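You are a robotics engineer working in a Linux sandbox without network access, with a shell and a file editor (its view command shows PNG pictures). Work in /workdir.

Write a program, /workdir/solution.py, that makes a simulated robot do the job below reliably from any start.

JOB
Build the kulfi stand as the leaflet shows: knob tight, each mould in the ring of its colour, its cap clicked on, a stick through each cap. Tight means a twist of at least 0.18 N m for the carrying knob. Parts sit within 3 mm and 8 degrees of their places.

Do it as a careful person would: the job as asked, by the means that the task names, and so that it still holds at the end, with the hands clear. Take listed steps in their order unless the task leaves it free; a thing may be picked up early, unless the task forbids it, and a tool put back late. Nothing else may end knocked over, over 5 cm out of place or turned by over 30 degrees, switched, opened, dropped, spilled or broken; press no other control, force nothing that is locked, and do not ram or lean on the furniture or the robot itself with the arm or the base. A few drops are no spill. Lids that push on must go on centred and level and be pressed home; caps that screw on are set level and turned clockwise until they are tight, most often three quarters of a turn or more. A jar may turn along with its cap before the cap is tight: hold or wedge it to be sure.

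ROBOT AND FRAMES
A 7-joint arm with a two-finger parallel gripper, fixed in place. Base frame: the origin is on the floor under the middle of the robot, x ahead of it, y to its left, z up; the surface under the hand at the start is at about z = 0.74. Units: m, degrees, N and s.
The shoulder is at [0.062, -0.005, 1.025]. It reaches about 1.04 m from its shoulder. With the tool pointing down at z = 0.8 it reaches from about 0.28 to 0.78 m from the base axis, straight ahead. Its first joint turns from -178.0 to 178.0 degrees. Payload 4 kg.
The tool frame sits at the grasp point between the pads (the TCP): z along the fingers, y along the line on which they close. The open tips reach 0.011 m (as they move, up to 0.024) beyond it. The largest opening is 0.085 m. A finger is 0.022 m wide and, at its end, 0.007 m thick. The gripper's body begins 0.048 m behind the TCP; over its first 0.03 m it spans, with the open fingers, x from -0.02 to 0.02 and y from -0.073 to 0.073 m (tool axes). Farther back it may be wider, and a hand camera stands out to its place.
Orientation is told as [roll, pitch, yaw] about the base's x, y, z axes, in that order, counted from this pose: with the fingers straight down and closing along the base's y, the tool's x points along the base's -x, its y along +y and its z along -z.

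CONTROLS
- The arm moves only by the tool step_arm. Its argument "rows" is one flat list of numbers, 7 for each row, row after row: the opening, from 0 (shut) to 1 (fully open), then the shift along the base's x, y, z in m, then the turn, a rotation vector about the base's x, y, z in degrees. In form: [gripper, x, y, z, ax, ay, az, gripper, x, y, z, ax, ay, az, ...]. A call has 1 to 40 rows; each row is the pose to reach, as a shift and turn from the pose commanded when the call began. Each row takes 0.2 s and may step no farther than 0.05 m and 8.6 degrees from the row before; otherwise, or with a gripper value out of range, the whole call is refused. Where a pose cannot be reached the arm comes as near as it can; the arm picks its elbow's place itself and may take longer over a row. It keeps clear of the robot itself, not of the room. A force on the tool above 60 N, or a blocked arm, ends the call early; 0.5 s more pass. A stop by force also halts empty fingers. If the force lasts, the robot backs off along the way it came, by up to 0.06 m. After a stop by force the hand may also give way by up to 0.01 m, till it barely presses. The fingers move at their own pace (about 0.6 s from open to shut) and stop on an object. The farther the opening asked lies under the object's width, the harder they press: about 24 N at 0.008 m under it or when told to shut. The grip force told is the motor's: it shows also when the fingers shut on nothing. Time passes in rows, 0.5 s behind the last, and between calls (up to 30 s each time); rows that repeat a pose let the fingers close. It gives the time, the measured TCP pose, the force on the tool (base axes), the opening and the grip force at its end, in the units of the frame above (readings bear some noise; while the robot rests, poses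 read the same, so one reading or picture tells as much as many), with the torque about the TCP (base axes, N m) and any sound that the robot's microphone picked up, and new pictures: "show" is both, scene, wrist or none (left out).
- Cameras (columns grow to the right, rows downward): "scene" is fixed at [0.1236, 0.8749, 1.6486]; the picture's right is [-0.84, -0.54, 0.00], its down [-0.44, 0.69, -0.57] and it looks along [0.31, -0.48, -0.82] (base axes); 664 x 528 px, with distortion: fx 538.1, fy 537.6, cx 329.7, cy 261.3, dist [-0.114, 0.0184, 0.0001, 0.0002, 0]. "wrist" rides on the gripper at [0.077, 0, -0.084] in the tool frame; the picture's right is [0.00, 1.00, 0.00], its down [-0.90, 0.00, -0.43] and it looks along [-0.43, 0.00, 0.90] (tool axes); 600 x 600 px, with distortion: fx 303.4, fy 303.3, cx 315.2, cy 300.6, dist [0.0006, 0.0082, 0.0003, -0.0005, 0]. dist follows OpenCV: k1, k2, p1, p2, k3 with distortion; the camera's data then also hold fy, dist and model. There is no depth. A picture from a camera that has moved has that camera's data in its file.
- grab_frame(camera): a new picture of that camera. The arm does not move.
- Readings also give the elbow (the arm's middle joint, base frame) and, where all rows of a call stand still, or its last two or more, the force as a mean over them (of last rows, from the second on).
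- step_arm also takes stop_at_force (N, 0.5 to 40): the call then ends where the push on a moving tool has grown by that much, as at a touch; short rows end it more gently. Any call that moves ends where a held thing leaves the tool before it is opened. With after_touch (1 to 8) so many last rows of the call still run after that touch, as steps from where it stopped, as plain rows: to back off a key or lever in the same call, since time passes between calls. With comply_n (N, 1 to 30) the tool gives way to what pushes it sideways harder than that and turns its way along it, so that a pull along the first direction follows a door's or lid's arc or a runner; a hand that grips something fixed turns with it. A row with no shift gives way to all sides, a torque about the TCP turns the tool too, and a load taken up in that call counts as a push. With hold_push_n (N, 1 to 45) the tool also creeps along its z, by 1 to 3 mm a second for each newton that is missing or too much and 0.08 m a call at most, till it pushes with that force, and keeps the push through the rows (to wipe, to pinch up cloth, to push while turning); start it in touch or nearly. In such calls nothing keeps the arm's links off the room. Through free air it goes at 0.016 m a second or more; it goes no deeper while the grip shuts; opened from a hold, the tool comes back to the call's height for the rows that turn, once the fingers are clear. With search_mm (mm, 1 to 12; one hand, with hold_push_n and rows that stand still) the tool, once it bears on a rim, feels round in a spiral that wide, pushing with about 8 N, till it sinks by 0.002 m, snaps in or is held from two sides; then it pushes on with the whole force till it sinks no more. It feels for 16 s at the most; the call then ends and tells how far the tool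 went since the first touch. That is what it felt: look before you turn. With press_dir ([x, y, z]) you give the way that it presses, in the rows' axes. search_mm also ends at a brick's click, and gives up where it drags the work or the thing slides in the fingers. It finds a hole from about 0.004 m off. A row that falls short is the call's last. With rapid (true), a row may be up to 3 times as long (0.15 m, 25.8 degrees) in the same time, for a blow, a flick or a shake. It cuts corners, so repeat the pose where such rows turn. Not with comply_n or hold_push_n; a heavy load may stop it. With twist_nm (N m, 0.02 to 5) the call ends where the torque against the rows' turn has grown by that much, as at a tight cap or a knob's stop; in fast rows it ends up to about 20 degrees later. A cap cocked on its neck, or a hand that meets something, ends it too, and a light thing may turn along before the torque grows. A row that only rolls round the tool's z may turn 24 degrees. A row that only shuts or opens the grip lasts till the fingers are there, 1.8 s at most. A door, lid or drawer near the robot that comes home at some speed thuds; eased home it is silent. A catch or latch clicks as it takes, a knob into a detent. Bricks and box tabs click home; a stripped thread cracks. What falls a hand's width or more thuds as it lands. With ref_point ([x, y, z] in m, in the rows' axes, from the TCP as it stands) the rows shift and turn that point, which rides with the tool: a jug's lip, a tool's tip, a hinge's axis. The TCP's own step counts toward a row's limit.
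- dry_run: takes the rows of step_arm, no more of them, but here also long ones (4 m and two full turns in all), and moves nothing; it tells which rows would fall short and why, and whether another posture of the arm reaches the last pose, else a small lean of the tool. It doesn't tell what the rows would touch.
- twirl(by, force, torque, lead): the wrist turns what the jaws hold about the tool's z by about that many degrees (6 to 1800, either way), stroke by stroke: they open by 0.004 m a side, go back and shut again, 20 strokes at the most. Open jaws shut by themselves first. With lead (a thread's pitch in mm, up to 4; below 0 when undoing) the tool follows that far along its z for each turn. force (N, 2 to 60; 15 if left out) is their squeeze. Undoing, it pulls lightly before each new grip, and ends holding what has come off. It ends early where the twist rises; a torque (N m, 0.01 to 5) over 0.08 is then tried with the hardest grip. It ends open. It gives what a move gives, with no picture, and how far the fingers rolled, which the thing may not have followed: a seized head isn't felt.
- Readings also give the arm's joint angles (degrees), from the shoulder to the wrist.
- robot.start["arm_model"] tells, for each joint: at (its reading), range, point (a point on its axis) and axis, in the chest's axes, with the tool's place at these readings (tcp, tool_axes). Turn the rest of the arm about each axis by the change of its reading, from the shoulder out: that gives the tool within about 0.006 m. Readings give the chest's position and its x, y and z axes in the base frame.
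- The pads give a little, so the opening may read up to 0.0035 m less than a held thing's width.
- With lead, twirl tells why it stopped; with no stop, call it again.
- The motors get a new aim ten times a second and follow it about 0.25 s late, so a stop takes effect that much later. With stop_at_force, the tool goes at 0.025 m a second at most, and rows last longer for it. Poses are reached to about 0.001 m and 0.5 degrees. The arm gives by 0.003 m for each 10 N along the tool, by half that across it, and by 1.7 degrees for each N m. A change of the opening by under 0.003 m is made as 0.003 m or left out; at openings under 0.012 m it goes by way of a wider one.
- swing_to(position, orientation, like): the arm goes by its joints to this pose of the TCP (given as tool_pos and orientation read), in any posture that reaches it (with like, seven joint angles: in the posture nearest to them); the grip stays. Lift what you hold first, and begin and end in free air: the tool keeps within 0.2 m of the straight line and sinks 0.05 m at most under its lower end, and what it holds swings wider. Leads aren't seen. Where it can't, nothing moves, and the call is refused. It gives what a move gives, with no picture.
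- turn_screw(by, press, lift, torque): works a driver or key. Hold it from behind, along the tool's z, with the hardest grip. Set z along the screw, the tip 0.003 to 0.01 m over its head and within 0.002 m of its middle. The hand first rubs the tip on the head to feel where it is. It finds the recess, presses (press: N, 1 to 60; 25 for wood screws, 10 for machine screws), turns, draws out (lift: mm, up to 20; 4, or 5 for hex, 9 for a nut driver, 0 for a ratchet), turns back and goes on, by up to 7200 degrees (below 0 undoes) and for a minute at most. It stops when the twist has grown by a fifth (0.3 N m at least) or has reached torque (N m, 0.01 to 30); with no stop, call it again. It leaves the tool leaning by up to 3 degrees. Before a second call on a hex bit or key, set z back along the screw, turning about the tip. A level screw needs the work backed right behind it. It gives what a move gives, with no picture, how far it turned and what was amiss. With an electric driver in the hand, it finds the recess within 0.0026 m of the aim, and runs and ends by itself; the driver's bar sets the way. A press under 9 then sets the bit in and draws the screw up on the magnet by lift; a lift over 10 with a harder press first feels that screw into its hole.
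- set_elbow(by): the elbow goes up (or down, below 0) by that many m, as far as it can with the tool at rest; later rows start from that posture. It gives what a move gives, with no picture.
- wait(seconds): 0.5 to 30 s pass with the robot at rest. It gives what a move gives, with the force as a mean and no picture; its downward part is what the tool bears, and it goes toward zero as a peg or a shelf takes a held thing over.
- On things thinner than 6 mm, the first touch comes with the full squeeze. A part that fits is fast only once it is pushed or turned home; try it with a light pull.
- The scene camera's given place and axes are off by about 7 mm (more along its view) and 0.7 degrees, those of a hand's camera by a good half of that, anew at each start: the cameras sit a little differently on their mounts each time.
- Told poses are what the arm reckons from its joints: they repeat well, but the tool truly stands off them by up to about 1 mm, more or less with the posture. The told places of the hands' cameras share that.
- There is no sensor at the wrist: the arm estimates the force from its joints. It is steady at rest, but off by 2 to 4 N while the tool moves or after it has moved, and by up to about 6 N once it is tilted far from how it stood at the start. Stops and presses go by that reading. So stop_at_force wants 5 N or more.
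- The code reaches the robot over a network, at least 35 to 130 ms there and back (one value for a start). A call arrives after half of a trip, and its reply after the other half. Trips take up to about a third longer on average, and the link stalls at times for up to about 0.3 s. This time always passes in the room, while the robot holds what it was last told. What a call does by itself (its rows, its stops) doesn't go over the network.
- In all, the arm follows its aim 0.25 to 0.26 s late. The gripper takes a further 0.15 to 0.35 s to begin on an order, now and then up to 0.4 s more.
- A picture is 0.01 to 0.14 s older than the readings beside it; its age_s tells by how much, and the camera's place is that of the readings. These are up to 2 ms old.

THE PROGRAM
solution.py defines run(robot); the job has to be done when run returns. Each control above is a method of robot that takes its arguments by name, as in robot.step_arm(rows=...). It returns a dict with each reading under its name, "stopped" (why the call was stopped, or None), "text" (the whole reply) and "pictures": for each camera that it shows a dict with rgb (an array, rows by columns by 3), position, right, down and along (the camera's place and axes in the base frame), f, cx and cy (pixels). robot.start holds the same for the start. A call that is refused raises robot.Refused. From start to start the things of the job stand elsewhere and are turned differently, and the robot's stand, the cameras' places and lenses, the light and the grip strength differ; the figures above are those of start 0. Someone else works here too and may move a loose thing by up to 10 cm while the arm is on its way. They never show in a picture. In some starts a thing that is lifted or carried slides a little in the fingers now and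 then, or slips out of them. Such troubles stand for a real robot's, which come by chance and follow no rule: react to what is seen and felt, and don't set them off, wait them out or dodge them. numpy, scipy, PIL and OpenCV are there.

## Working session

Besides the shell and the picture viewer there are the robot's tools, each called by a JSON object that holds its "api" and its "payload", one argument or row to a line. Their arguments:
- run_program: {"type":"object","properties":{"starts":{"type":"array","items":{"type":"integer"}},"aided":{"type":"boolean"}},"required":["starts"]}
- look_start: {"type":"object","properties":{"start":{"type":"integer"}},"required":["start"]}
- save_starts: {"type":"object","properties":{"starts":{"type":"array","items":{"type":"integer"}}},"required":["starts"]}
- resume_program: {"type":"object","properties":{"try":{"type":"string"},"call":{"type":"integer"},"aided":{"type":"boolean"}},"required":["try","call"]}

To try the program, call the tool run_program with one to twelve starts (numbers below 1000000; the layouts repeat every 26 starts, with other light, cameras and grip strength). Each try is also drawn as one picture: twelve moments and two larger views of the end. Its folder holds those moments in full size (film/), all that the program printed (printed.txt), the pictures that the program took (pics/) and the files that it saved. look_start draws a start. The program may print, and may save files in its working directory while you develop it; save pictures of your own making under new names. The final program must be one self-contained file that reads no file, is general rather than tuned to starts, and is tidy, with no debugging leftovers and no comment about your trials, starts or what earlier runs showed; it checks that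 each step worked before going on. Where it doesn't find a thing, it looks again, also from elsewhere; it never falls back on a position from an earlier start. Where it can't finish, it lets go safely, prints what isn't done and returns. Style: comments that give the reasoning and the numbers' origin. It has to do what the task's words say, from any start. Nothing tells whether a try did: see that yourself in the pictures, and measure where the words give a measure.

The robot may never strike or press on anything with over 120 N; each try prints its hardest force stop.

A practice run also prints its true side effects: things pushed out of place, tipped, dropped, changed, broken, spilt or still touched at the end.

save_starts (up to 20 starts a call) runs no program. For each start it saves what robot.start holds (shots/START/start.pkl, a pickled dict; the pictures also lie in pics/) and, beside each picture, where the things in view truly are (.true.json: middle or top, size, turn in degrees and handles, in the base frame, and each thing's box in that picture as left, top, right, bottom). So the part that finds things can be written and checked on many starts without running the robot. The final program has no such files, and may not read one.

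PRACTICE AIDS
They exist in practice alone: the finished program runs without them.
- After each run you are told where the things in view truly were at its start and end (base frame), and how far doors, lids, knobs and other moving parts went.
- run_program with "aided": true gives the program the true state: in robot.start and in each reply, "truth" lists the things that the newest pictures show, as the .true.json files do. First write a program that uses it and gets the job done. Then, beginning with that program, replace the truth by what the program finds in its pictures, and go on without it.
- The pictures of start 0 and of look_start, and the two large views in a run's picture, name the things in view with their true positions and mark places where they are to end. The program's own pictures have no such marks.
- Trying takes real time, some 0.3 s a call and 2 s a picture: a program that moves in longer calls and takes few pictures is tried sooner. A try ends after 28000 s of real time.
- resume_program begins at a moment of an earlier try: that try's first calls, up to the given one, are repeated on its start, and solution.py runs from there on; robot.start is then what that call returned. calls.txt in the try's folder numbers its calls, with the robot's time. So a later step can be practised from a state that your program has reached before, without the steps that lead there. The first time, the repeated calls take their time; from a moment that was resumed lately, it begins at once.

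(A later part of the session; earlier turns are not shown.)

{"api": "run_program", "payload": {
  "starts": [162,163,164,165,166,167,168,169,170,171,172,173]
}}

```text
start 162: the program ran to its end; ended at 1066 s after 459 calls; force stops 0; side effects: none; picture: runs/052_start162/film.png
truly, at the start (base frame, m): kulfi stand middle [0.662, 0.263, 0.806], turned -4.0 degrees; drip dish middle [0.706, 0.459, 0.759], turned -91.0 degrees; holder plate middle [0.51, 0.548, 0.767], turned 114.0 degrees; spacer tube middle [0.69, -0.082, 0.771], turned 167.0 degrees; red mould middle [0.715, -0.033, 0.786], turned -90.0 degrees; bamboo stick middle [0.53, 0.107, 0.812], turned -90.0 degrees; yellow mould middle [0.572, 0.094, 0.786], turned 93.0 degrees; bamboo stick middle [0.53, 0.072, 0.812], turned -90.0 degrees; green mould middle [0.797, -0.031, 0.776], turned 126.0 degrees; bamboo stick middle [0.53, 0.037, 0.812], turned -90.0 degrees; blue mould middle [0.715, 0.037, 0.786], turned -90.0 degrees; bamboo stick middle [0.53, 0.002, 0.812], turned -90.0 degrees; carrying knob middle [0.534, -0.138, 0.766], turned -123.0 degrees; red mould cap middle [0.63, 0.107, 0.76], turned -90.0 degrees; yellow mould cap middle [0.801, -0.109, 0.75], turned 111.0 degrees; green mould cap middle [0.49, -0.062, 0.76], turned 4.0 degrees
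truly, at the end (base frame, m): kulfi stand middle [0.663, 0.264, 0.806], turned -5.0 degrees; drip dish middle [0.663, 0.264, 0.759], turned -5.0 degrees; holder plate middle [0.663, 0.264, 0.807], turned -95.0 degrees; spacer tube middle [0.663, 0.264, 0.838], turned 128.0 degrees; red mould middle [0.63, 0.303, 0.79], turned -132.0 degrees; bamboo stick middle [0.702, 0.298, 0.82], turned 5.0 degrees; yellow mould middle [0.625, 0.231, 0.79], turned 118.0 degrees; bamboo stick middle [0.625, 0.231, 0.82], turned -74.0 degrees; green mould middle [0.696, 0.226, 0.79], turned -129.0 degrees; bamboo stick middle [0.63, 0.304, 0.82], turned 150.0 degrees; blue mould middle [0.702, 0.297, 0.79], turned -99.0 degrees; bamboo stick middle [0.697, 0.226, 0.82], turned 150.0 degrees; carrying knob middle [0.663, 0.264, 0.876], turned -105.0 degrees; red mould cap middle [0.63, 0.303, 0.827], turned -125.0 degrees; yellow mould cap middle [0.625, 0.231, 0.827], turned -180.0 degrees; green mould cap middle [0.696, 0.226, 0.827], turned -10.0 degrees
The knob is tightened to 0.37 N m.
The kulfi stand is built.

start 163: the program ran to its end; ended at 883 s after 310 calls; force stops 0; side effects: none; picture: runs/052_start163/film.png
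truly, at the start (base frame, m): kulfi stand middle [0.676, 0.31, 0.806], turned -89.0 degrees; drip dish middle [0.755, 0.505, 0.759], turned -90.0 degrees; holder plate middle [0.546, 0.534, 0.767], turned -140.0 degrees; spacer tube middle [0.698, 0.187, 0.771], turned 166.0 degrees; red mould middle [0.765, 0.017, 0.786], turned -90.0 degrees; bamboo stick middle [0.58, 0.157, 0.812], turned -90.0 degrees; yellow mould middle [0.765, 0.157, 0.786], turned -90.0 degrees; bamboo stick middle [0.58, 0.122, 0.812], turned -90.0 degrees; green mould middle [0.838, -0.078, 0.776], turned -148.0 degrees; bamboo stick middle [0.58, 0.087, 0.812], turned -90.0 degrees; blue mould middle [0.765, 0.087, 0.786], turned -90.0 degrees; bamboo stick middle [0.58, 0.052, 0.812], turned -90.0 degrees; carrying knob middle [0.603, -0.082, 0.766], turned -159.0 degrees; red mould cap middle [0.634, 0.16, 0.76], turned 83.0 degrees; yellow mould cap middle [0.688, -0.087, 0.76], turned -149.0 degrees; green mould cap middle [0.703, 0.109, 0.76], turned 16.0 degrees
truly, at the end (base frame, m): kulfi stand middle [0.589, 0.304, 0.806], turned -76.0 degrees; drip dish middle [0.68, 0.312, 0.757], turned 1.0 degrees; holder plate middle [0.681, 0.309, 0.776], turned -93.0 degrees; spacer tube middle [0.698, 0.187, 0.771], turned 166.0 degrees; red mould middle [0.765, 0.017, 0.786], turned -90.0 degrees; bamboo stick middle [0.58, 0.157, 0.812], turned -90.0 degrees; yellow mould middle [0.765, 0.157, 0.786], turned -90.0 degrees; bamboo stick middle [0.58, 0.122, 0.812], turned -90.0 degrees; green mould middle [0.838, -0.078, 0.776], turned -148.0 degrees; bamboo stick middle [0.58, 0.087, 0.812], turned -90.0 degrees; blue mould middle [0.765, 0.087, 0.786], turned -90.0 degrees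; bamboo stick middle [0.58, 0.052, 0.812], turned -90.0 degrees; carrying knob middle [0.603, -0.082, 0.766], turned -159.0 degrees; red mould cap middle [0.634, 0.16, 0.76], turned 83.0 degrees; yellow mould cap middle [0.688, -0.087, 0.76], turned -149.0 degrees; green mould cap middle [0.703, 0.109, 0.76], turned 16.0 degrees
Setback with the holder plate: the stand is not where it was.
Setback with the holder plate: the fingers met something on the way to the holder plate.
Setback with the holder plate: the fingers met something on the way to the holder plate.
Setback with the holder plate: the fingers met something on the way to the holder plate.
Setback with the holder plate: the fingers met something on the way to the holder plate.
Setback with the holder plate: the fingers met something on the way to the holder plate.
Setback with the holder plate: the fingers met something on the way to the holder plate.
Setback with the holder plate: the fingers met something on the way to the holder plate.
Setback with the holder plate: the fingers met something on the way to the holder plate.
Setback with the holder plate: the fingers met something on the way to the holder plate.
Setback with the holder plate: the fingers met something on the way to the holder plate.
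Setback with the holder plate: the fingers met something on the way to the holder plate.
Setback with the holder plate: the fingers met something on the way to the holder plate.
Setback with the holder plate: the fingers met something on the way to the holder plate.
Not done: holder plate, spacer tube, knob, blue mould, green mould, yellow mould, red mould, blue cap, green cap, yellow cap, red cap, stick for the blue cap, stick for the green cap, stick for the yellow cap, stick for the red cap.

start 164: the program ran to its end; ended at 1031 s after 425 calls; force stops 0; side effects: none; picture: runs/052_start164/film.png
truly, at the start (base frame, m): kulfi stand middle [0.621, 0.211, 0.806], turned -92.0 degrees; drip dish middle [0.705, 0.405, 0.759], turned -90.0 degrees; holder plate middle [0.503, 0.48, 0.767], turned -124.0 degrees; spacer tube middle [0.569, 0.029, 0.771], turned 36.0 degrees; red mould middle [0.738, 0.047, 0.786], turned 18.0 degrees; bamboo stick middle [0.522, 0.043, 0.812], turned -88.0 degrees; yellow mould middle [0.575, -0.106, 0.786], turned 71.0 degrees; bamboo stick middle [0.524, 0.009, 0.812], turned -88.0 degrees; green mould middle [0.716, -0.158, 0.786], turned -88.0 degrees; bamboo stick middle [0.525, -0.026, 0.812], turned -88.0 degrees; blue mould middle [0.71, -0.019, 0.786], turned -88.0 degrees; bamboo stick middle [0.527, -0.061, 0.812], turned -88.0 degrees; carrying knob middle [0.417, -0.198, 0.757], turned 83.0 degrees; red mould cap middle [0.622, 0.048, 0.76], turned -88.0 degrees; yellow mould cap middle [0.783, -0.16, 0.75], turned 51.0 degrees; green mould cap middle [0.625, -0.022, 0.76], turned -88.0 degrees
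truly, at the end (base frame, m): kulfi stand middle [0.621, 0.211, 0.806], turned -92.0 degrees; drip dish middle [0.622, 0.211, 0.759], turned 87.0 degrees; holder plate middle [0.621, 0.211, 0.807], turned -93.0 degrees; spacer tube middle [0.622, 0.211, 0.838], turned 53.0 degrees; red mould middle [0.587, 0.249, 0.79], turned -15.0 degrees; bamboo stick middle [0.583, 0.178, 0.82], turned -80.0 degrees; yellow mould middle [0.583, 0.177, 0.79], turned 123.0 degrees; bamboo stick middle [0.588, 0.249, 0.82], turned -56.0 degrees; green mould middle [0.656, 0.174, 0.79], turned -106.0 degrees; bamboo stick middle [0.657, 0.174, 0.821], turned -56.0 degrees; blue mould middle [0.659, 0.246, 0.79], turned -90.0 degrees; bamboo stick middle [0.659, 0.246, 0.82], turned 25.0 degrees; carrying knob middle [0.621, 0.211, 0.876], turned 79.0 degrees; red mould cap middle [0.587, 0.249, 0.827], turned -106.0 degrees; yellow mould cap middle [0.583, 0.177, 0.827], turned 103.0 degrees; green mould cap middle [0.656, 0.174, 0.827], turned -110.0 degrees
The knob is tightened to 0.37 N m.
The kulfi stand is built.

start 165: the program ran to its end; ended at 1008 s after 434 calls; force stops 0; side effects: none; picture: runs/052_start165/film.png
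truly, at the start (base frame, m): kulfi stand middle [0.641, 0.317, 0.806], turned -88.0 degrees; drip dish middle [0.705, 0.505, 0.759], turned -90.0 degrees; holder plate middle [0.512, 0.59, 0.767], turned 161.0 degrees; spacer tube middle [0.493, -0.008, 0.771], turned 33.0 degrees; red mould middle [0.715, 0.017, 0.786], turned -90.0 degrees; bamboo stick middle [0.53, 0.157, 0.812], turned -90.0 degrees; yellow mould middle [0.715, 0.157, 0.786], turned -90.0 degrees; bamboo stick middle [0.53, 0.122, 0.812], turned -90.0 degrees; green mould middle [0.682, -0.082, 0.786], turned -51.0 degrees; bamboo stick middle [0.53, 0.087, 0.812], turned -90.0 degrees; blue mould middle [0.745, 0.078, 0.786], turned -30.0 degrees; bamboo stick middle [0.53, 0.052, 0.812], turned -90.0 degrees; carrying knob middle [0.473, -0.098, 0.756], turned -145.0 degrees; red mould cap middle [0.642, 0.182, 0.76], turned -58.0 degrees; yellow mould cap middle [0.813, 0.044, 0.75], turned -15.0 degrees; green mould cap middle [0.62, 0.095, 0.76], turned 5.0 degrees
truly, at the end (base frame, m): kulfi stand middle [0.641, 0.318, 0.806], turned -88.0 degrees; drip dish middle [0.64, 0.318, 0.759], turned 2.0 degrees; holder plate middle [0.641, 0.318, 0.807], turned -88.0 degrees; spacer tube middle [0.641, 0.318, 0.838], turned 46.0 degrees; red mould middle [0.604, 0.353, 0.79], turned -121.0 degrees; bamboo stick middle [0.675, 0.355, 0.82], turned -138.0 degrees; yellow mould middle [0.607, 0.281, 0.79], turned -63.0 degrees; bamboo stick middle [0.603, 0.353, 0.82], turned 142.0 degrees; green mould middle [0.678, 0.284, 0.79], turned -66.0 degrees; bamboo stick middle [0.607, 0.281, 0.82], turned -62.0 degrees; blue mould middle [0.676, 0.355, 0.79], turned -18.0 degrees; bamboo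 stick middle [0.678, 0.283, 0.82], turned 167.0 degrees; carrying knob middle [0.641, 0.318, 0.876], turned -123.0 degrees; red mould cap middle [0.604, 0.353, 0.827], turned -123.0 degrees; yellow mould cap middle [0.607, 0.281, 0.827], turned 28.0 degrees; green mould cap middle [0.678, 0.284, 0.827], turned -37.0 degrees
The knob is tightened to 0.42 N m.
The kulfi stand is built.

start 166: the program ran to its end; ended at 1030 s after 428 calls; force stops 0; side effects: none; picture: runs/052_start166/film.png
truly, at the start (base frame, m): kulfi stand middle [0.67, 0.26, 0.806], turned -90.0 degrees; drip dish middle [0.706, 0.464, 0.759], turned -90.0 degrees; holder plate middle [0.498, 0.586, 0.767], turned 135.0 degrees; spacer tube middle [0.49, -0.072, 0.771], turned 82.0 degrees; red mould middle [0.49, 0.086, 0.786], turned -2.0 degrees; bamboo stick middle [0.53, 0.107, 0.812], turned -90.0 degrees; yellow mould middle [0.673, 0.107, 0.786], turned 4.0 degrees; bamboo stick middle [0.53, 0.072, 0.812], turned -90.0 degrees; green mould middle [0.743, -0.13, 0.786], turned 136.0 degrees; bamboo stick middle [0.53, 0.037, 0.812], turned -90.0 degrees; blue mould middle [0.74, 0.0, 0.786], turned 139.0 degrees; bamboo stick middle [0.53, 0.002, 0.812], turned -90.0 degrees; carrying knob middle [0.478, -0.027, 0.766], turned -72.0 degrees; red mould cap middle [0.586, 0.112, 0.76], turned -115.0 degrees; yellow mould cap middle [0.632, -0.139, 0.76], turned -17.0 degrees; green mould cap middle [0.63, 0.037, 0.76], turned -90.0 degrees
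truly, at the end (base frame, m): kulfi stand middle [0.67, 0.26, 0.806], turned -90.0 degrees; drip dish middle [0.669, 0.261, 0.759], turned 0.0 degrees; holder plate middle [0.669, 0.261, 0.807], turned -90.0 degrees; spacer tube middle [0.67, 0.26, 0.838], turned 178.0 degrees; red mould middle [0.634, 0.296, 0.79], turned -32.0 degrees; bamboo stick middle [0.633, 0.224, 0.82], turned -35.0 degrees; yellow mould middle [0.633, 0.225, 0.79], turned 18.0 degrees; bamboo stick middle [0.634, 0.296, 0.82], turned 140.0 degrees; green mould middle [0.705, 0.225, 0.79], turned 120.0 degrees; blue mould middle [0.706, 0.297, 0.79], turned 179.0 degrees; bamboo stick middle [0.706, 0.297, 0.82], turned -125.0 degrees; carrying knob middle [0.67, 0.26, 0.876], turned -55.0 degrees; red mould cap middle [0.634, 0.296, 0.827], turned -124.0 degrees; yellow mould cap middle [0.633, 0.225, 0.827], turned 33.0 degrees; green mould cap middle [0.705, 0.225, 0.827], turned -101.0 degrees; blue mould cap middle [0.706, 0.297, 0.827], turned -4.0 degrees
The knob is tightened to 0.29 N m.
The kulfi stand is built.

start 167: the program ran to its end; ended at 1215 s after 566 calls; force stops 0; side effects: none; picture: runs/052_start167/film.png
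truly, at the start (base frame, m): kulfi stand middle [0.668, 0.367, 0.806], turned -90.0 degrees; drip dish middle [0.757, 0.557, 0.759], turned -90.0 degrees; holder plate middle [0.55, 0.682, 0.767], turned -69.0 degrees; spacer tube middle [0.547, 0.042, 0.771], turned 121.0 degrees; red mould middle [0.762, 0.05, 0.786], turned -93.0 degrees; bamboo stick middle [0.585, 0.2, 0.812], turned -93.0 degrees; yellow mould middle [0.739, 0.196, 0.786], turned 108.0 degrees; bamboo stick middle [0.583, 0.165, 0.812], turned -93.0 degrees; green mould middle [0.793, -0.027, 0.786], turned 177.0 degrees; bamboo stick middle [0.581, 0.13, 0.812], turned -93.0 degrees; blue mould middle [0.765, 0.12, 0.786], turned -93.0 degrees; bamboo stick middle [0.579, 0.095, 0.812], turned -93.0 degrees; carrying knob middle [0.581, -0.032, 0.766], turned -136.0 degrees; red mould cap middle [0.635, 0.22, 0.76], turned 47.0 degrees; yellow mould cap middle [0.688, -0.045, 0.76], turned -100.0 degrees; green mould cap middle [0.681, 0.125, 0.76], turned -93.0 degrees
truly, at the end (base frame, m): kulfi stand middle [0.667, 0.367, 0.806], turned -92.0 degrees; drip dish middle [0.667, 0.368, 0.759], turned -3.0 degrees; holder plate middle [0.667, 0.367, 0.807], turned -93.0 degrees; spacer tube middle [0.667, 0.367, 0.838], turned 129.0 degrees; red mould middle [0.633, 0.405, 0.79], turned -115.0 degrees; bamboo stick middle [0.704, 0.401, 0.821], turned -115.0 degrees; yellow mould middle [0.629, 0.333, 0.79], turned 139.0 degrees; bamboo stick middle [0.633, 0.405, 0.82], turned -171.0 degrees; green mould middle [0.701, 0.329, 0.79], turned -96.0 degrees; bamboo stick middle [0.628, 0.333, 0.82], turned -41.0 degrees; blue mould middle [0.704, 0.401, 0.79], turned -102.0 degrees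; bamboo stick middle [0.701, 0.328, 0.82], turned -152.0 degrees; carrying knob middle [0.667, 0.367, 0.876], turned -124.0 degrees; red mould cap middle [0.633, 0.405, 0.827], turned 95.0 degrees; yellow mould cap middle [0.629, 0.333, 0.827], turned -74.0 degrees; green mould cap middle [0.701, 0.329, 0.827], turned -134.0 degrees
The knob is tightened to 0.46 N m.
Setback with the red cap: the fingers met something on the way to the red cap.
Setback with the stick for the green cap: the arm stopped short (stopped in row 6: the held thing left the tool; the commanded pose is now the measured one).
Setback with the stick for the green cap: the arm stopped short (stopped in row 5: the held thing left the tool; the commanded pose is now the measured one).
The kulfi stand is built.

start 168: the program ran to its end; ended at 1092 s after 458 calls; force stops 0; side effects: none; picture: runs/052_start168/film.png
truly, at the start (base frame, m): kulfi stand middle [0.566, 0.263, 0.806], turned 87.0 degrees; drip dish middle [0.705, 0.455, 0.759], turned -90.0 degrees; holder plate middle [0.499, 0.564, 0.766], turned 97.0 degrees; spacer tube middle [0.583, -0.039, 0.771], turned 35.0 degrees; red mould middle [0.717, -0.036, 0.786], turned -85.0 degrees; bamboo stick middle [0.521, 0.089, 0.812], turned -85.0 degrees; yellow mould middle [0.721, 0.134, 0.786], turned -151.0 degrees; bamboo stick middle [0.524, 0.054, 0.812], turned -85.0 degrees; green mould middle [0.799, -0.138, 0.758], turned -88.0 degrees; bamboo stick middle [0.527, 0.019, 0.812], turned -85.0 degrees; blue mould middle [0.711, 0.034, 0.786], turned -85.0 degrees; bamboo stick middle [0.53, -0.016, 0.812], turned -85.0 degrees; carrying knob middle [0.479, -0.063, 0.766], turned -91.0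 degrees; red mould cap middle [0.582, 0.088, 0.76], turned 8.0 degrees; yellow mould cap middle [0.669, -0.148, 0.76], turned 160.0 degrees; green mould cap middle [0.65, -0.028, 0.76], turned 112.0 degrees
truly, at the end (base frame, m): kulfi stand middle [0.567, 0.263, 0.806], turned 87.0 degrees; drip dish middle [0.567, 0.264, 0.759], turned 87.0 degrees; holder plate middle [0.566, 0.264, 0.807], turned -93.0 degrees; spacer tube middle [0.566, 0.263, 0.838], turned 85.0 degrees; red mould middle [0.532, 0.302, 0.79], turned -118.0 degrees; bamboo stick middle [0.601, 0.227, 0.821], turned 142.0 degrees; yellow mould middle [0.529, 0.228, 0.79], turned -138.0 degrees; bamboo stick middle [0.531, 0.302, 0.82], turned 157.0 degrees; green mould middle [0.6, 0.226, 0.79], turned 108.0 degrees; bamboo stick middle [0.529, 0.228, 0.82], turned -93.0 degrees; blue mould middle [0.605, 0.298, 0.79], turned -103.0 degrees; bamboo stick middle [0.605, 0.299, 0.82], turned 27.0 degrees; carrying knob middle [0.567, 0.263, 0.876], turned -84.0 degrees; red mould cap middle [0.532, 0.302, 0.827], turned -3.0 degrees; yellow mould cap middle [0.529, 0.228, 0.827], turned 180.0 degrees; green mould cap middle [0.6, 0.226, 0.827], turned 90.0 degrees
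The knob is tightened to 0.37 N m.
Setback with the green mould: the arm stopped short (stopped in row 6: the held thing left the tool; the commanded pose is now the measured one).
The kulfi stand is built.

start 169: the program ran to its end; ended at 1015 s after 411 calls; force stops 0; side effects: none; picture: runs/052_start169/film.png
truly, at the start (base frame, m): kulfi stand middle [0.664, 0.216, 0.806], turned -96.0 degrees; drip dish middle [0.755, 0.405, 0.759], turned -90.0 degrees; holder plate middle [0.54, 0.535, 0.766], turned 164.0 degrees; spacer tube middle [0.613, -0.014, 0.771], turned -173.0 degrees; red mould middle [0.796, -0.074, 0.786], turned 9.0 degrees; bamboo stick middle [0.58, 0.057, 0.812], turned -90.0 degrees; yellow mould middle [0.765, 0.057, 0.786], turned -90.0 degrees; bamboo stick middle [0.58, 0.022, 0.812], turned -90.0 degrees; green mould middle [0.822, -0.15, 0.776], turned -118.0 degrees; bamboo stick middle [0.58, -0.013, 0.812], turned -90.0 degrees; blue mould middle [0.765, -0.013, 0.786], turned -90.0 degrees; bamboo stick middle [0.58, -0.048, 0.812], turned -90.0 degrees; carrying knob middle [0.515, 0.001, 0.756], turned 88.0 degrees; red mould cap middle [0.68, 0.057, 0.76], turned -90.0 degrees; yellow mould cap middle [0.694, -0.18, 0.76], turned 174.0 degrees; green mould cap middle [0.68, -0.013, 0.76], turned -90.0 degrees
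truly, at the end (base frame, m): kulfi stand middle [0.663, 0.214, 0.806], turned -98.0 degrees; drip dish middle [0.663, 0.214, 0.759], turned -7.0 degrees; holder plate middle [0.663, 0.214, 0.807], turned -97.0 degrees; spacer tube middle [0.663, 0.214, 0.838], turned 150.0 degrees; red mould middle [0.631, 0.254, 0.79], turned -19.0 degrees; bamboo stick middle [0.704, 0.245, 0.82], turned 18.0 degrees; yellow mould middle [0.623, 0.183, 0.79], turned -77.0 degrees; bamboo stick middle [0.631, 0.254, 0.82], turned 147.0 degrees; green mould middle [0.694, 0.173, 0.79], turned 5.0 degrees; bamboo stick middle [0.623, 0.183, 0.82], turned -26.0 degrees; blue mould middle [0.704, 0.246, 0.79], turned -13.0 degrees; bamboo stick middle [0.693, 0.173, 0.82], turned -48.0 degrees; carrying knob middle [0.663, 0.214, 0.876], turned -44.0 degrees; red mould cap middle [0.631, 0.254, 0.827], turned -107.0 degrees; yellow mould cap middle [0.623, 0.183, 0.827], turned -147.0 degrees; green mould cap middle [0.694, 0.173, 0.827], turned -118.0 degrees
The knob is tightened to 0.42 N m.
The kulfi stand is built.

start 170: the program ran to its end; ended at 1473 s after 615 calls; force stops 0; side effects: none; picture: runs/052_start170/film.png
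truly, at the start (base frame, m): kulfi stand middle [0.554, -0.398, 0.806], turned -136.0 degrees; drip dish middle [0.758, -0.308, 0.759], turned -135.0 degrees; holder plate middle [0.651, -0.134, 0.766], turned -172.0 degrees; spacer tube middle [0.38, -0.503, 0.771], turned -134.0 degrees; red mould middle [0.387, -0.697, 0.786], turned -151.0 degrees; bamboo stick middle [0.38, -0.441, 0.812], turned -135.0 degrees; yellow mould middle [0.473, -0.538, 0.786], turned -167.0 degrees; bamboo stick middle [0.355, -0.465, 0.812], turned -135.0 degrees; green mould middle [0.401, -0.796, 0.758], turned -148.0 degrees; bamboo stick middle [0.33, -0.49, 0.812], turned -135.0 degrees; blue mould middle [0.461, -0.621, 0.786], turned -135.0 degrees; bamboo stick middle [0.305, -0.515, 0.812], turned -135.0 degrees; carrying knob middle [0.23, -0.643, 0.766], turned 24.0 degrees; red mould cap middle [0.431, -0.465, 0.76], turned 99.0 degrees; yellow mould cap middle [0.286, -0.698, 0.76], turned -75.0 degrees; green mould cap middle [0.401, -0.561, 0.76], turned -135.0 degrees
truly, at the end (base frame, m): kulfi stand middle [0.553, -0.397, 0.806], turned -139.0 degrees; drip dish middle [0.553, -0.397, 0.759], turned -50.0 degrees; holder plate middle [0.553, -0.397, 0.807], turned -142.0 degrees; spacer tube middle [0.553, -0.397, 0.838], turned -117.0 degrees; red mould middle [0.559, -0.347, 0.79], turned -163.0 degrees; bamboo stick middle [0.56, -0.347, 0.82], turned 173.0 degrees; yellow mould middle [0.503, -0.392, 0.79], turned -160.0 degrees; bamboo stick middle [0.55, -0.45, 0.822], turned -82.0 degrees; green mould middle [0.547, -0.447, 0.792], turned -57.0 degrees; bamboo stick middle [0.604, -0.403, 0.821], turned 66.0 degrees; blue mould middle [0.604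, -0.403, 0.79], turned -93.0 degrees; bamboo stick middle [0.503, -0.393, 0.821], turned -66.0 degrees; carrying knob middle [0.553, -0.397, 0.876], turned 55.0 degrees; red mould cap middle [0.559, -0.347, 0.827], turned 67.0 degrees; yellow mould cap middle [0.503, -0.392, 0.827], turned -1.0 degrees; green mould cap middle [0.549, -0.45, 0.829], turned -133.0 degrees
The knob is tightened to 0.52 N m.
Setback with the yellow mould: the arm stopped short (stopped in row 6: the held thing left the tool; the commanded pose is now the measured one).
Setback with the stick for the blue cap: the arm stopped short (stopped in row 10: the held thing left the tool; the commanded pose is now the measured one).
Setback with the stick for the blue cap: the stick for the blue cap is not in the fingers.
Setback with the stick for the blue cap: something has been moved.
Setback with the stick for the blue cap: the stick for the blue cap is not in the fingers.
The kulfi stand is built.

start 171: the program ran to its end; ended at 1081 s after 492 calls; force stops 0; side effects: none; picture: runs/052_start171/film.png
truly, at the start (base frame, m): kulfi stand middle [0.705, 0.262, 0.806], turned -92.0 degrees; drip dish middle [0.742, 0.455, 0.759], turned -90.0 degrees; holder plate middle [0.535, 0.498, 0.766], turned -141.0 degrees; spacer tube middle [0.546, -0.062, 0.771], turned 106.0 degrees; red mould middle [0.765, -0.033, 0.786], turned -90.0 degrees; bamboo stick middle [0.58, 0.107, 0.812], turned -90.0 degrees; yellow mould middle [0.765, 0.107, 0.786], turned -90.0 degrees; bamboo stick middle [0.58, 0.072, 0.812], turned -90.0 degrees; green mould middle [0.833, -0.123, 0.776], turned -108.0 degrees; bamboo stick middle [0.58, 0.037, 0.812], turned -90.0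 degrees; blue mould middle [0.765, 0.037, 0.786], turned -90.0 degrees; bamboo stick middle [0.58, 0.002, 0.812], turned -90.0 degrees; carrying knob middle [0.534, 0.034, 0.766], turned -81.0 degrees; red mould cap middle [0.648, 0.127, 0.76], turned -55.0 degrees; yellow mould cap middle [0.68, -0.103, 0.76], turned -90.0 degrees; green mould cap middle [0.68, 0.037, 0.76], turned -90.0 degrees
truly, at the end (base frame, m): kulfi stand middle [0.704, 0.262, 0.806], turned -95.0 degrees; drip dish middle [0.704, 0.262, 0.759], turned -6.0 degrees; holder plate middle [0.705, 0.262, 0.807], turned -95.0 degrees; spacer tube middle [0.704, 0.262, 0.838], turned 125.0 degrees; red mould middle [0.672, 0.301, 0.79], turned -116.0 degrees; bamboo stick middle [0.736, 0.222, 0.821], turned -120.0 degrees; yellow mould middle [0.665, 0.23, 0.79], turned -60.0 degrees; bamboo stick middle [0.671, 0.301, 0.82], turned -91.0 degrees; green mould middle [0.737, 0.222, 0.79], turned 2.0 degrees; bamboo stick middle [0.744, 0.295, 0.82], turned -121.0 degrees; blue mould middle [0.743, 0.295, 0.79], turned -100.0 degrees; bamboo stick middle [0.665, 0.229, 0.821], turned -85.0 degrees; carrying knob middle [0.704, 0.262, 0.876], turned -80.0 degrees; red mould cap middle [0.672, 0.301, 0.827], turned -117.0 degrees; yellow mould cap middle [0.665, 0.23, 0.827], turned -85.0 degrees; green mould cap middle [0.737, 0.222, 0.827], turned -115.0 degrees
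The knob is tightened to 0.45 N m.
Setback with the yellow cap: something has been moved.
The kulfi stand is built.

start 172: the program ran to its end; ended at 1288 s after 625 calls; force stops 0; side effects: none; picture: runs/052_start172/film.png
truly, at the start (base frame, m): kulfi stand middle [0.608, 0.323, 0.806], turned 177.0 degrees; drip dish middle [0.705, 0.505, 0.759], turned -90.0 degrees; holder plate middle [0.52, 0.539, 0.767], turned -81.0 degrees; spacer tube middle [0.494, 0.131, 0.771], turned 144.0 degrees; red mould middle [0.728, 0.128, 0.786], turned -164.0 degrees; bamboo stick middle [0.53, 0.157, 0.812], turned -90.0 degrees; yellow mould middle [0.755, 0.238, 0.758], turned -2.0 degrees; bamboo stick middle [0.53, 0.122, 0.812], turned -90.0 degrees; green mould middle [0.786, -0.082, 0.776], turned -130.0 degrees; bamboo stick middle [0.53, 0.087, 0.812], turned -90.0 degrees; blue mould middle [0.572, 0.099, 0.786], turned -1.0 degrees; bamboo stick middle [0.53, 0.052, 0.812], turned -90.0 degrees; carrying knob middle [0.488, -0.169, 0.756], turned -33.0 degrees; red mould cap middle [0.602, 0.194, 0.76], turned 131.0 degrees; yellow mould cap middle [0.765, 0.04, 0.757], turned 28.0 degrees; green mould cap middle [0.63, 0.087, 0.76], turned -90.0 degrees
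truly, at the end (base frame, m): kulfi stand middle [0.608, 0.323, 0.806], turned 177.0 degrees; drip dish middle [0.608, 0.323, 0.759], turned -1.0 degrees; holder plate middle [0.608, 0.323, 0.807], turned -92.0 degrees; spacer tube middle [0.607, 0.323, 0.838], turned 176.0 degrees; red mould middle [0.574, 0.36, 0.79], turned 148.0 degrees; bamboo stick middle [0.645, 0.357, 0.821], turned -142.0 degrees; yellow mould middle [0.571, 0.289, 0.79], turned 44.0 degrees; bamboo stick middle [0.571, 0.289, 0.82], turned -56.0 degrees; green mould middle [0.643, 0.286, 0.79], turned -17.0 degrees; bamboo stick middle [0.643, 0.285, 0.821], turned 162.0 degrees; blue mould middle [0.645, 0.358, 0.79], turned 21.0 degrees; bamboo stick middle [0.574, 0.36, 0.821], turned -146.0 degrees; carrying knob middle [0.608, 0.323, 0.876], turned -80.0 degrees; red mould cap middle [0.574, 0.36, 0.827], turned 55.0 degrees; yellow mould cap middle [0.571, 0.289, 0.827], turned 31.0 degrees; green mould cap middle [0.643, 0.286, 0.827], turned -124.0 degrees
The knob is tightened to 0.40 N m.
Setback with the stick for the green cap: something has been moved.
Setback with the stick for the green cap: the stick for the green cap has slid in the fingers.
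Setback with the stick for the red cap: something has been moved.
The kulfi stand is built.

start 173: the program ran to its end; ended at 1015 s after 417 calls; force stops 0; side effects: none; picture: runs/052_start173/film.png
truly, at the start (base frame, m): kulfi stand middle [0.648, 0.27, 0.806], turned -90.0 degrees; drip dish middle [0.705, 0.455, 0.759], turned -90.0 degrees; holder plate middle [0.518, 0.567, 0.766], turned -105.0 degrees; spacer tube middle [0.499, 0.101, 0.771], turned 91.0 degrees; red mould middle [0.715, -0.033, 0.786], turned -90.0 degrees; bamboo stick middle [0.53, 0.107, 0.812], turned -90.0 degrees; yellow mould middle [0.741, 0.132, 0.786], turned 42.0 degrees; bamboo stick middle [0.53, 0.072, 0.812], turned -90.0 degrees; green mould middle [0.802, -0.03, 0.776], turned 95.0 degrees; bamboo stick middle [0.53, 0.037, 0.812], turned -90.0 degrees; blue mould middle [0.715, 0.037, 0.786], turned -90.0 degrees; bamboo stick middle [0.53, 0.002, 0.812], turned -90.0 degrees; carrying knob middle [0.593, -0.111, 0.766], turned -10.0 degrees; red mould cap middle [0.617, 0.131, 0.76], turned -60.0 degrees; yellow mould cap middle [0.778, -0.14, 0.75], turned 12.0 degrees; green mould cap middle [0.63, 0.037, 0.76], turned -90.0 degrees
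truly, at the end (base frame, m): kulfi stand middle [0.648, 0.27, 0.806], turned -90.0 degrees; drip dish middle [0.647, 0.27, 0.759], turned 0.0 degrees; holder plate middle [0.647, 0.27, 0.807], turned -89.0 degrees; spacer tube middle [0.648, 0.271, 0.838], turned 112.0 degrees; red mould middle [0.611, 0.305, 0.79], turned -119.0 degrees; bamboo stick middle [0.685, 0.234, 0.82], turned 141.0 degrees; yellow mould middle [0.612, 0.233, 0.79], turned 67.0 degrees; bamboo stick middle [0.611, 0.233, 0.82], turned -34.0 degrees; green mould middle [0.684, 0.234, 0.79], turned -157.0 degrees; bamboo stick middle [0.61, 0.305, 0.82], turned 155.0 degrees; blue mould middle [0.683, 0.306, 0.79], turned -104.0 degrees; bamboo stick middle [0.683, 0.306, 0.82], turned -129.0 degrees; carrying knob middle [0.648, 0.27, 0.876], turned 15.0 degrees; red mould cap middle [0.611, 0.305, 0.827], turned -106.0 degrees; yellow mould cap middle [0.612, 0.233, 0.827], turned 74.0 degrees; green mould cap middle [0.684, 0.234, 0.827], turned -110.0 degrees
The knob is tightened to 0.29 N m.
The kulfi stand is built.
```

View /workdir/runs/052_start163/film.png

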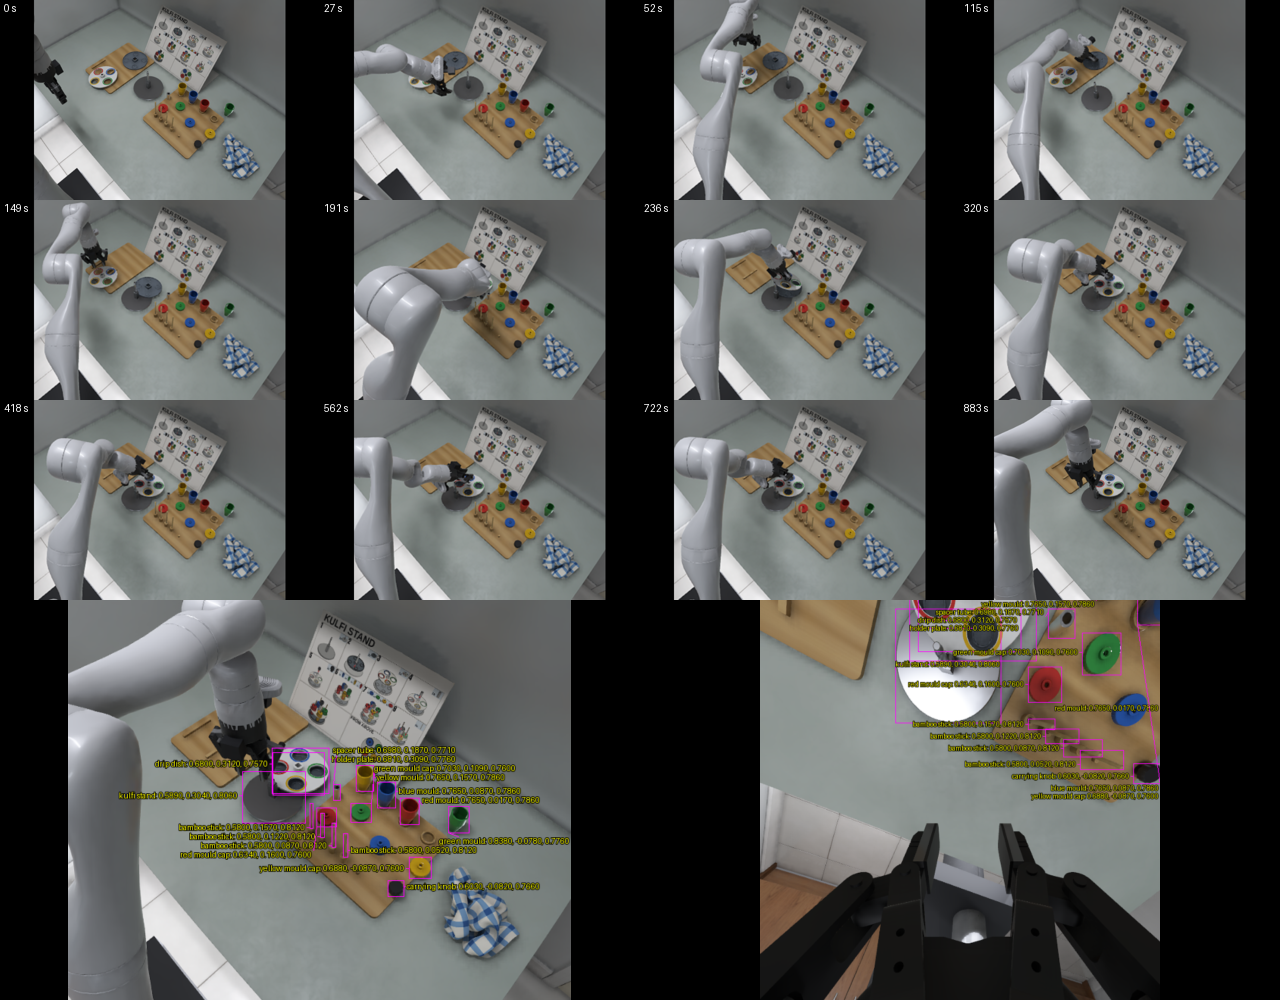

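```bash
cd /workdir && head -90 runs/052_start163/calls.txt | cut -c1-200; ls runs/052_start163/pics | head -80 | tr '\n' ' '
```

```text
1 6.9 s swing_to
2 13.2 s step_arm
3 14.0 s step_arm
4 20.0 s step_arm
5 20.8 s step_arm
6 26.8 s step_arm
7 27.6 s step_arm
8 29.4 s step_arm
9 34.8 s swing_to
10 39.2 s step_arm
11 40.0 s step_arm
12 46.5 s step_arm
13 47.3 s step_arm
14 48.5 s step_arm
15 51.5 s step_arm
16 52.2 s step_arm
17 53.2 s step_arm
18 56.0 s step_arm
19 56.8 s step_arm
20 61.8 s step_arm
21 62.6 s step_arm
22 63.6 s step_arm
23 66.8 s step_arm
24 67.6 s step_arm
25 70.2 s step_arm
26 71.0 s step_arm
27 108.0 s step_arm
28 108.8 s step_arm
29 110.5 s step_arm
30 111.3 s step_arm
31 113.3 s step_arm
32 114.7 s step_arm
33 117.0 s step_arm
34 119.3 s step_arm
35 123.5 s step_arm
36 124.2 s step_arm
37 126.7 s step_arm
38 127.5 s step_arm
39 133.2 s step_arm
40 139.0 s step_arm
41 140.4 s step_arm
42 141.8 s step_arm
43 142.7 s step_arm
44 145.8 s step_arm
45 149.4 s step_arm
46 150.2 s step_arm
47 151.8 s step_arm
48 152.5 s step_arm
49 154.8 s step_arm
50 156.2 s step_arm
51 158.5 s step_arm
52 160.6 s step_arm
53 164.6 s step_arm
54 165.4 s step_arm
55 167.9 s step_arm
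56 168.7 s step_arm
57 172.1 s step_arm
58 176.3 s step_arm
59 181.1 s step_arm
60 181.8 s step_arm
61 183.0 s step_arm
62 184.4 s step_arm
63 185.2 s step_arm
64 187.0 s step_arm
65 191.0 s step_arm
66 191.8 s step_arm
67 192.8 s step_arm
68 194.7 s step_arm
69 195.5 s step_arm
70 197.1 s step_arm
71 197.9 s step_arm
72 199.8 s step_arm
73 200.5 s step_arm
74 210.4 s step_arm
75 211.2 s step_arm
76 212.6 s step_arm
77 213.4 s step_arm
78 215.7 s step_arm
79 217.1 s step_arm
80 219.4 s step_arm
81 221.5 s step_arm
82 224.2 s step_arm
83 225.0 s step_arm
84 227.6 s step_arm
85 228.4 s step_arm
86 231.7 s step_arm
87 235.9 s step_arm
88 240.7 s step_arm
89 242.1 s step_arm
90 243.4 s step_arm
000_scene.json 000_scene.png 000_wrist.json 000_wrist.png 005_wrist.json 005_wrist.png 008_wrist.json 008_wrist.png 011_wrist.json 011_wrist.png 016_wrist.json 016_wrist.png 020_wrist.json 020_wrist.png 023_wrist.json 023_wrist.png 027_wrist.json 027_wrist.png 030_wrist.json 030_wrist.png 033_wrist.json 033_wrist.png 036_wrist.json 036_wrist.png 039_wrist.json 039_wrist.png 041_wrist.json 041_wrist.png 049_wrist.json 049_wrist.png 051_wrist.json 051_wrist.png 058_wrist.json 058_wrist.png 062_wrist.json 062_wrist.png 064_wrist.json 064_wrist.png 071_wrist.json 071_wrist.png 074_wrist.json 074_wrist.png 082_wrist.json 082_wrist.png 086_wrist.json 086_wrist.png 089_wrist.json 089_wrist.png 091_wrist.json 091_wrist.png 093_wrist.json 093_wrist.png 096_wrist.json 096_wrist.png 098_wrist.json 098_wrist.png 105_wrist.json 105_wrist.png 107_wrist.json 107_wrist.png 114_wrist.json 114_wrist.png 118_wrist.json 118_wrist.png 121_wrist.json 121_wrist.png 123_wrist.json 123_wrist.png 125_wrist.json 125_wrist.png 128_wrist.json 128_wrist.png 130_wrist.json 130_wrist.png 135_wrist.json 135_wrist.png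 139_wrist.json 139_wrist.png 141_wrist.json 141_wrist.png 
```

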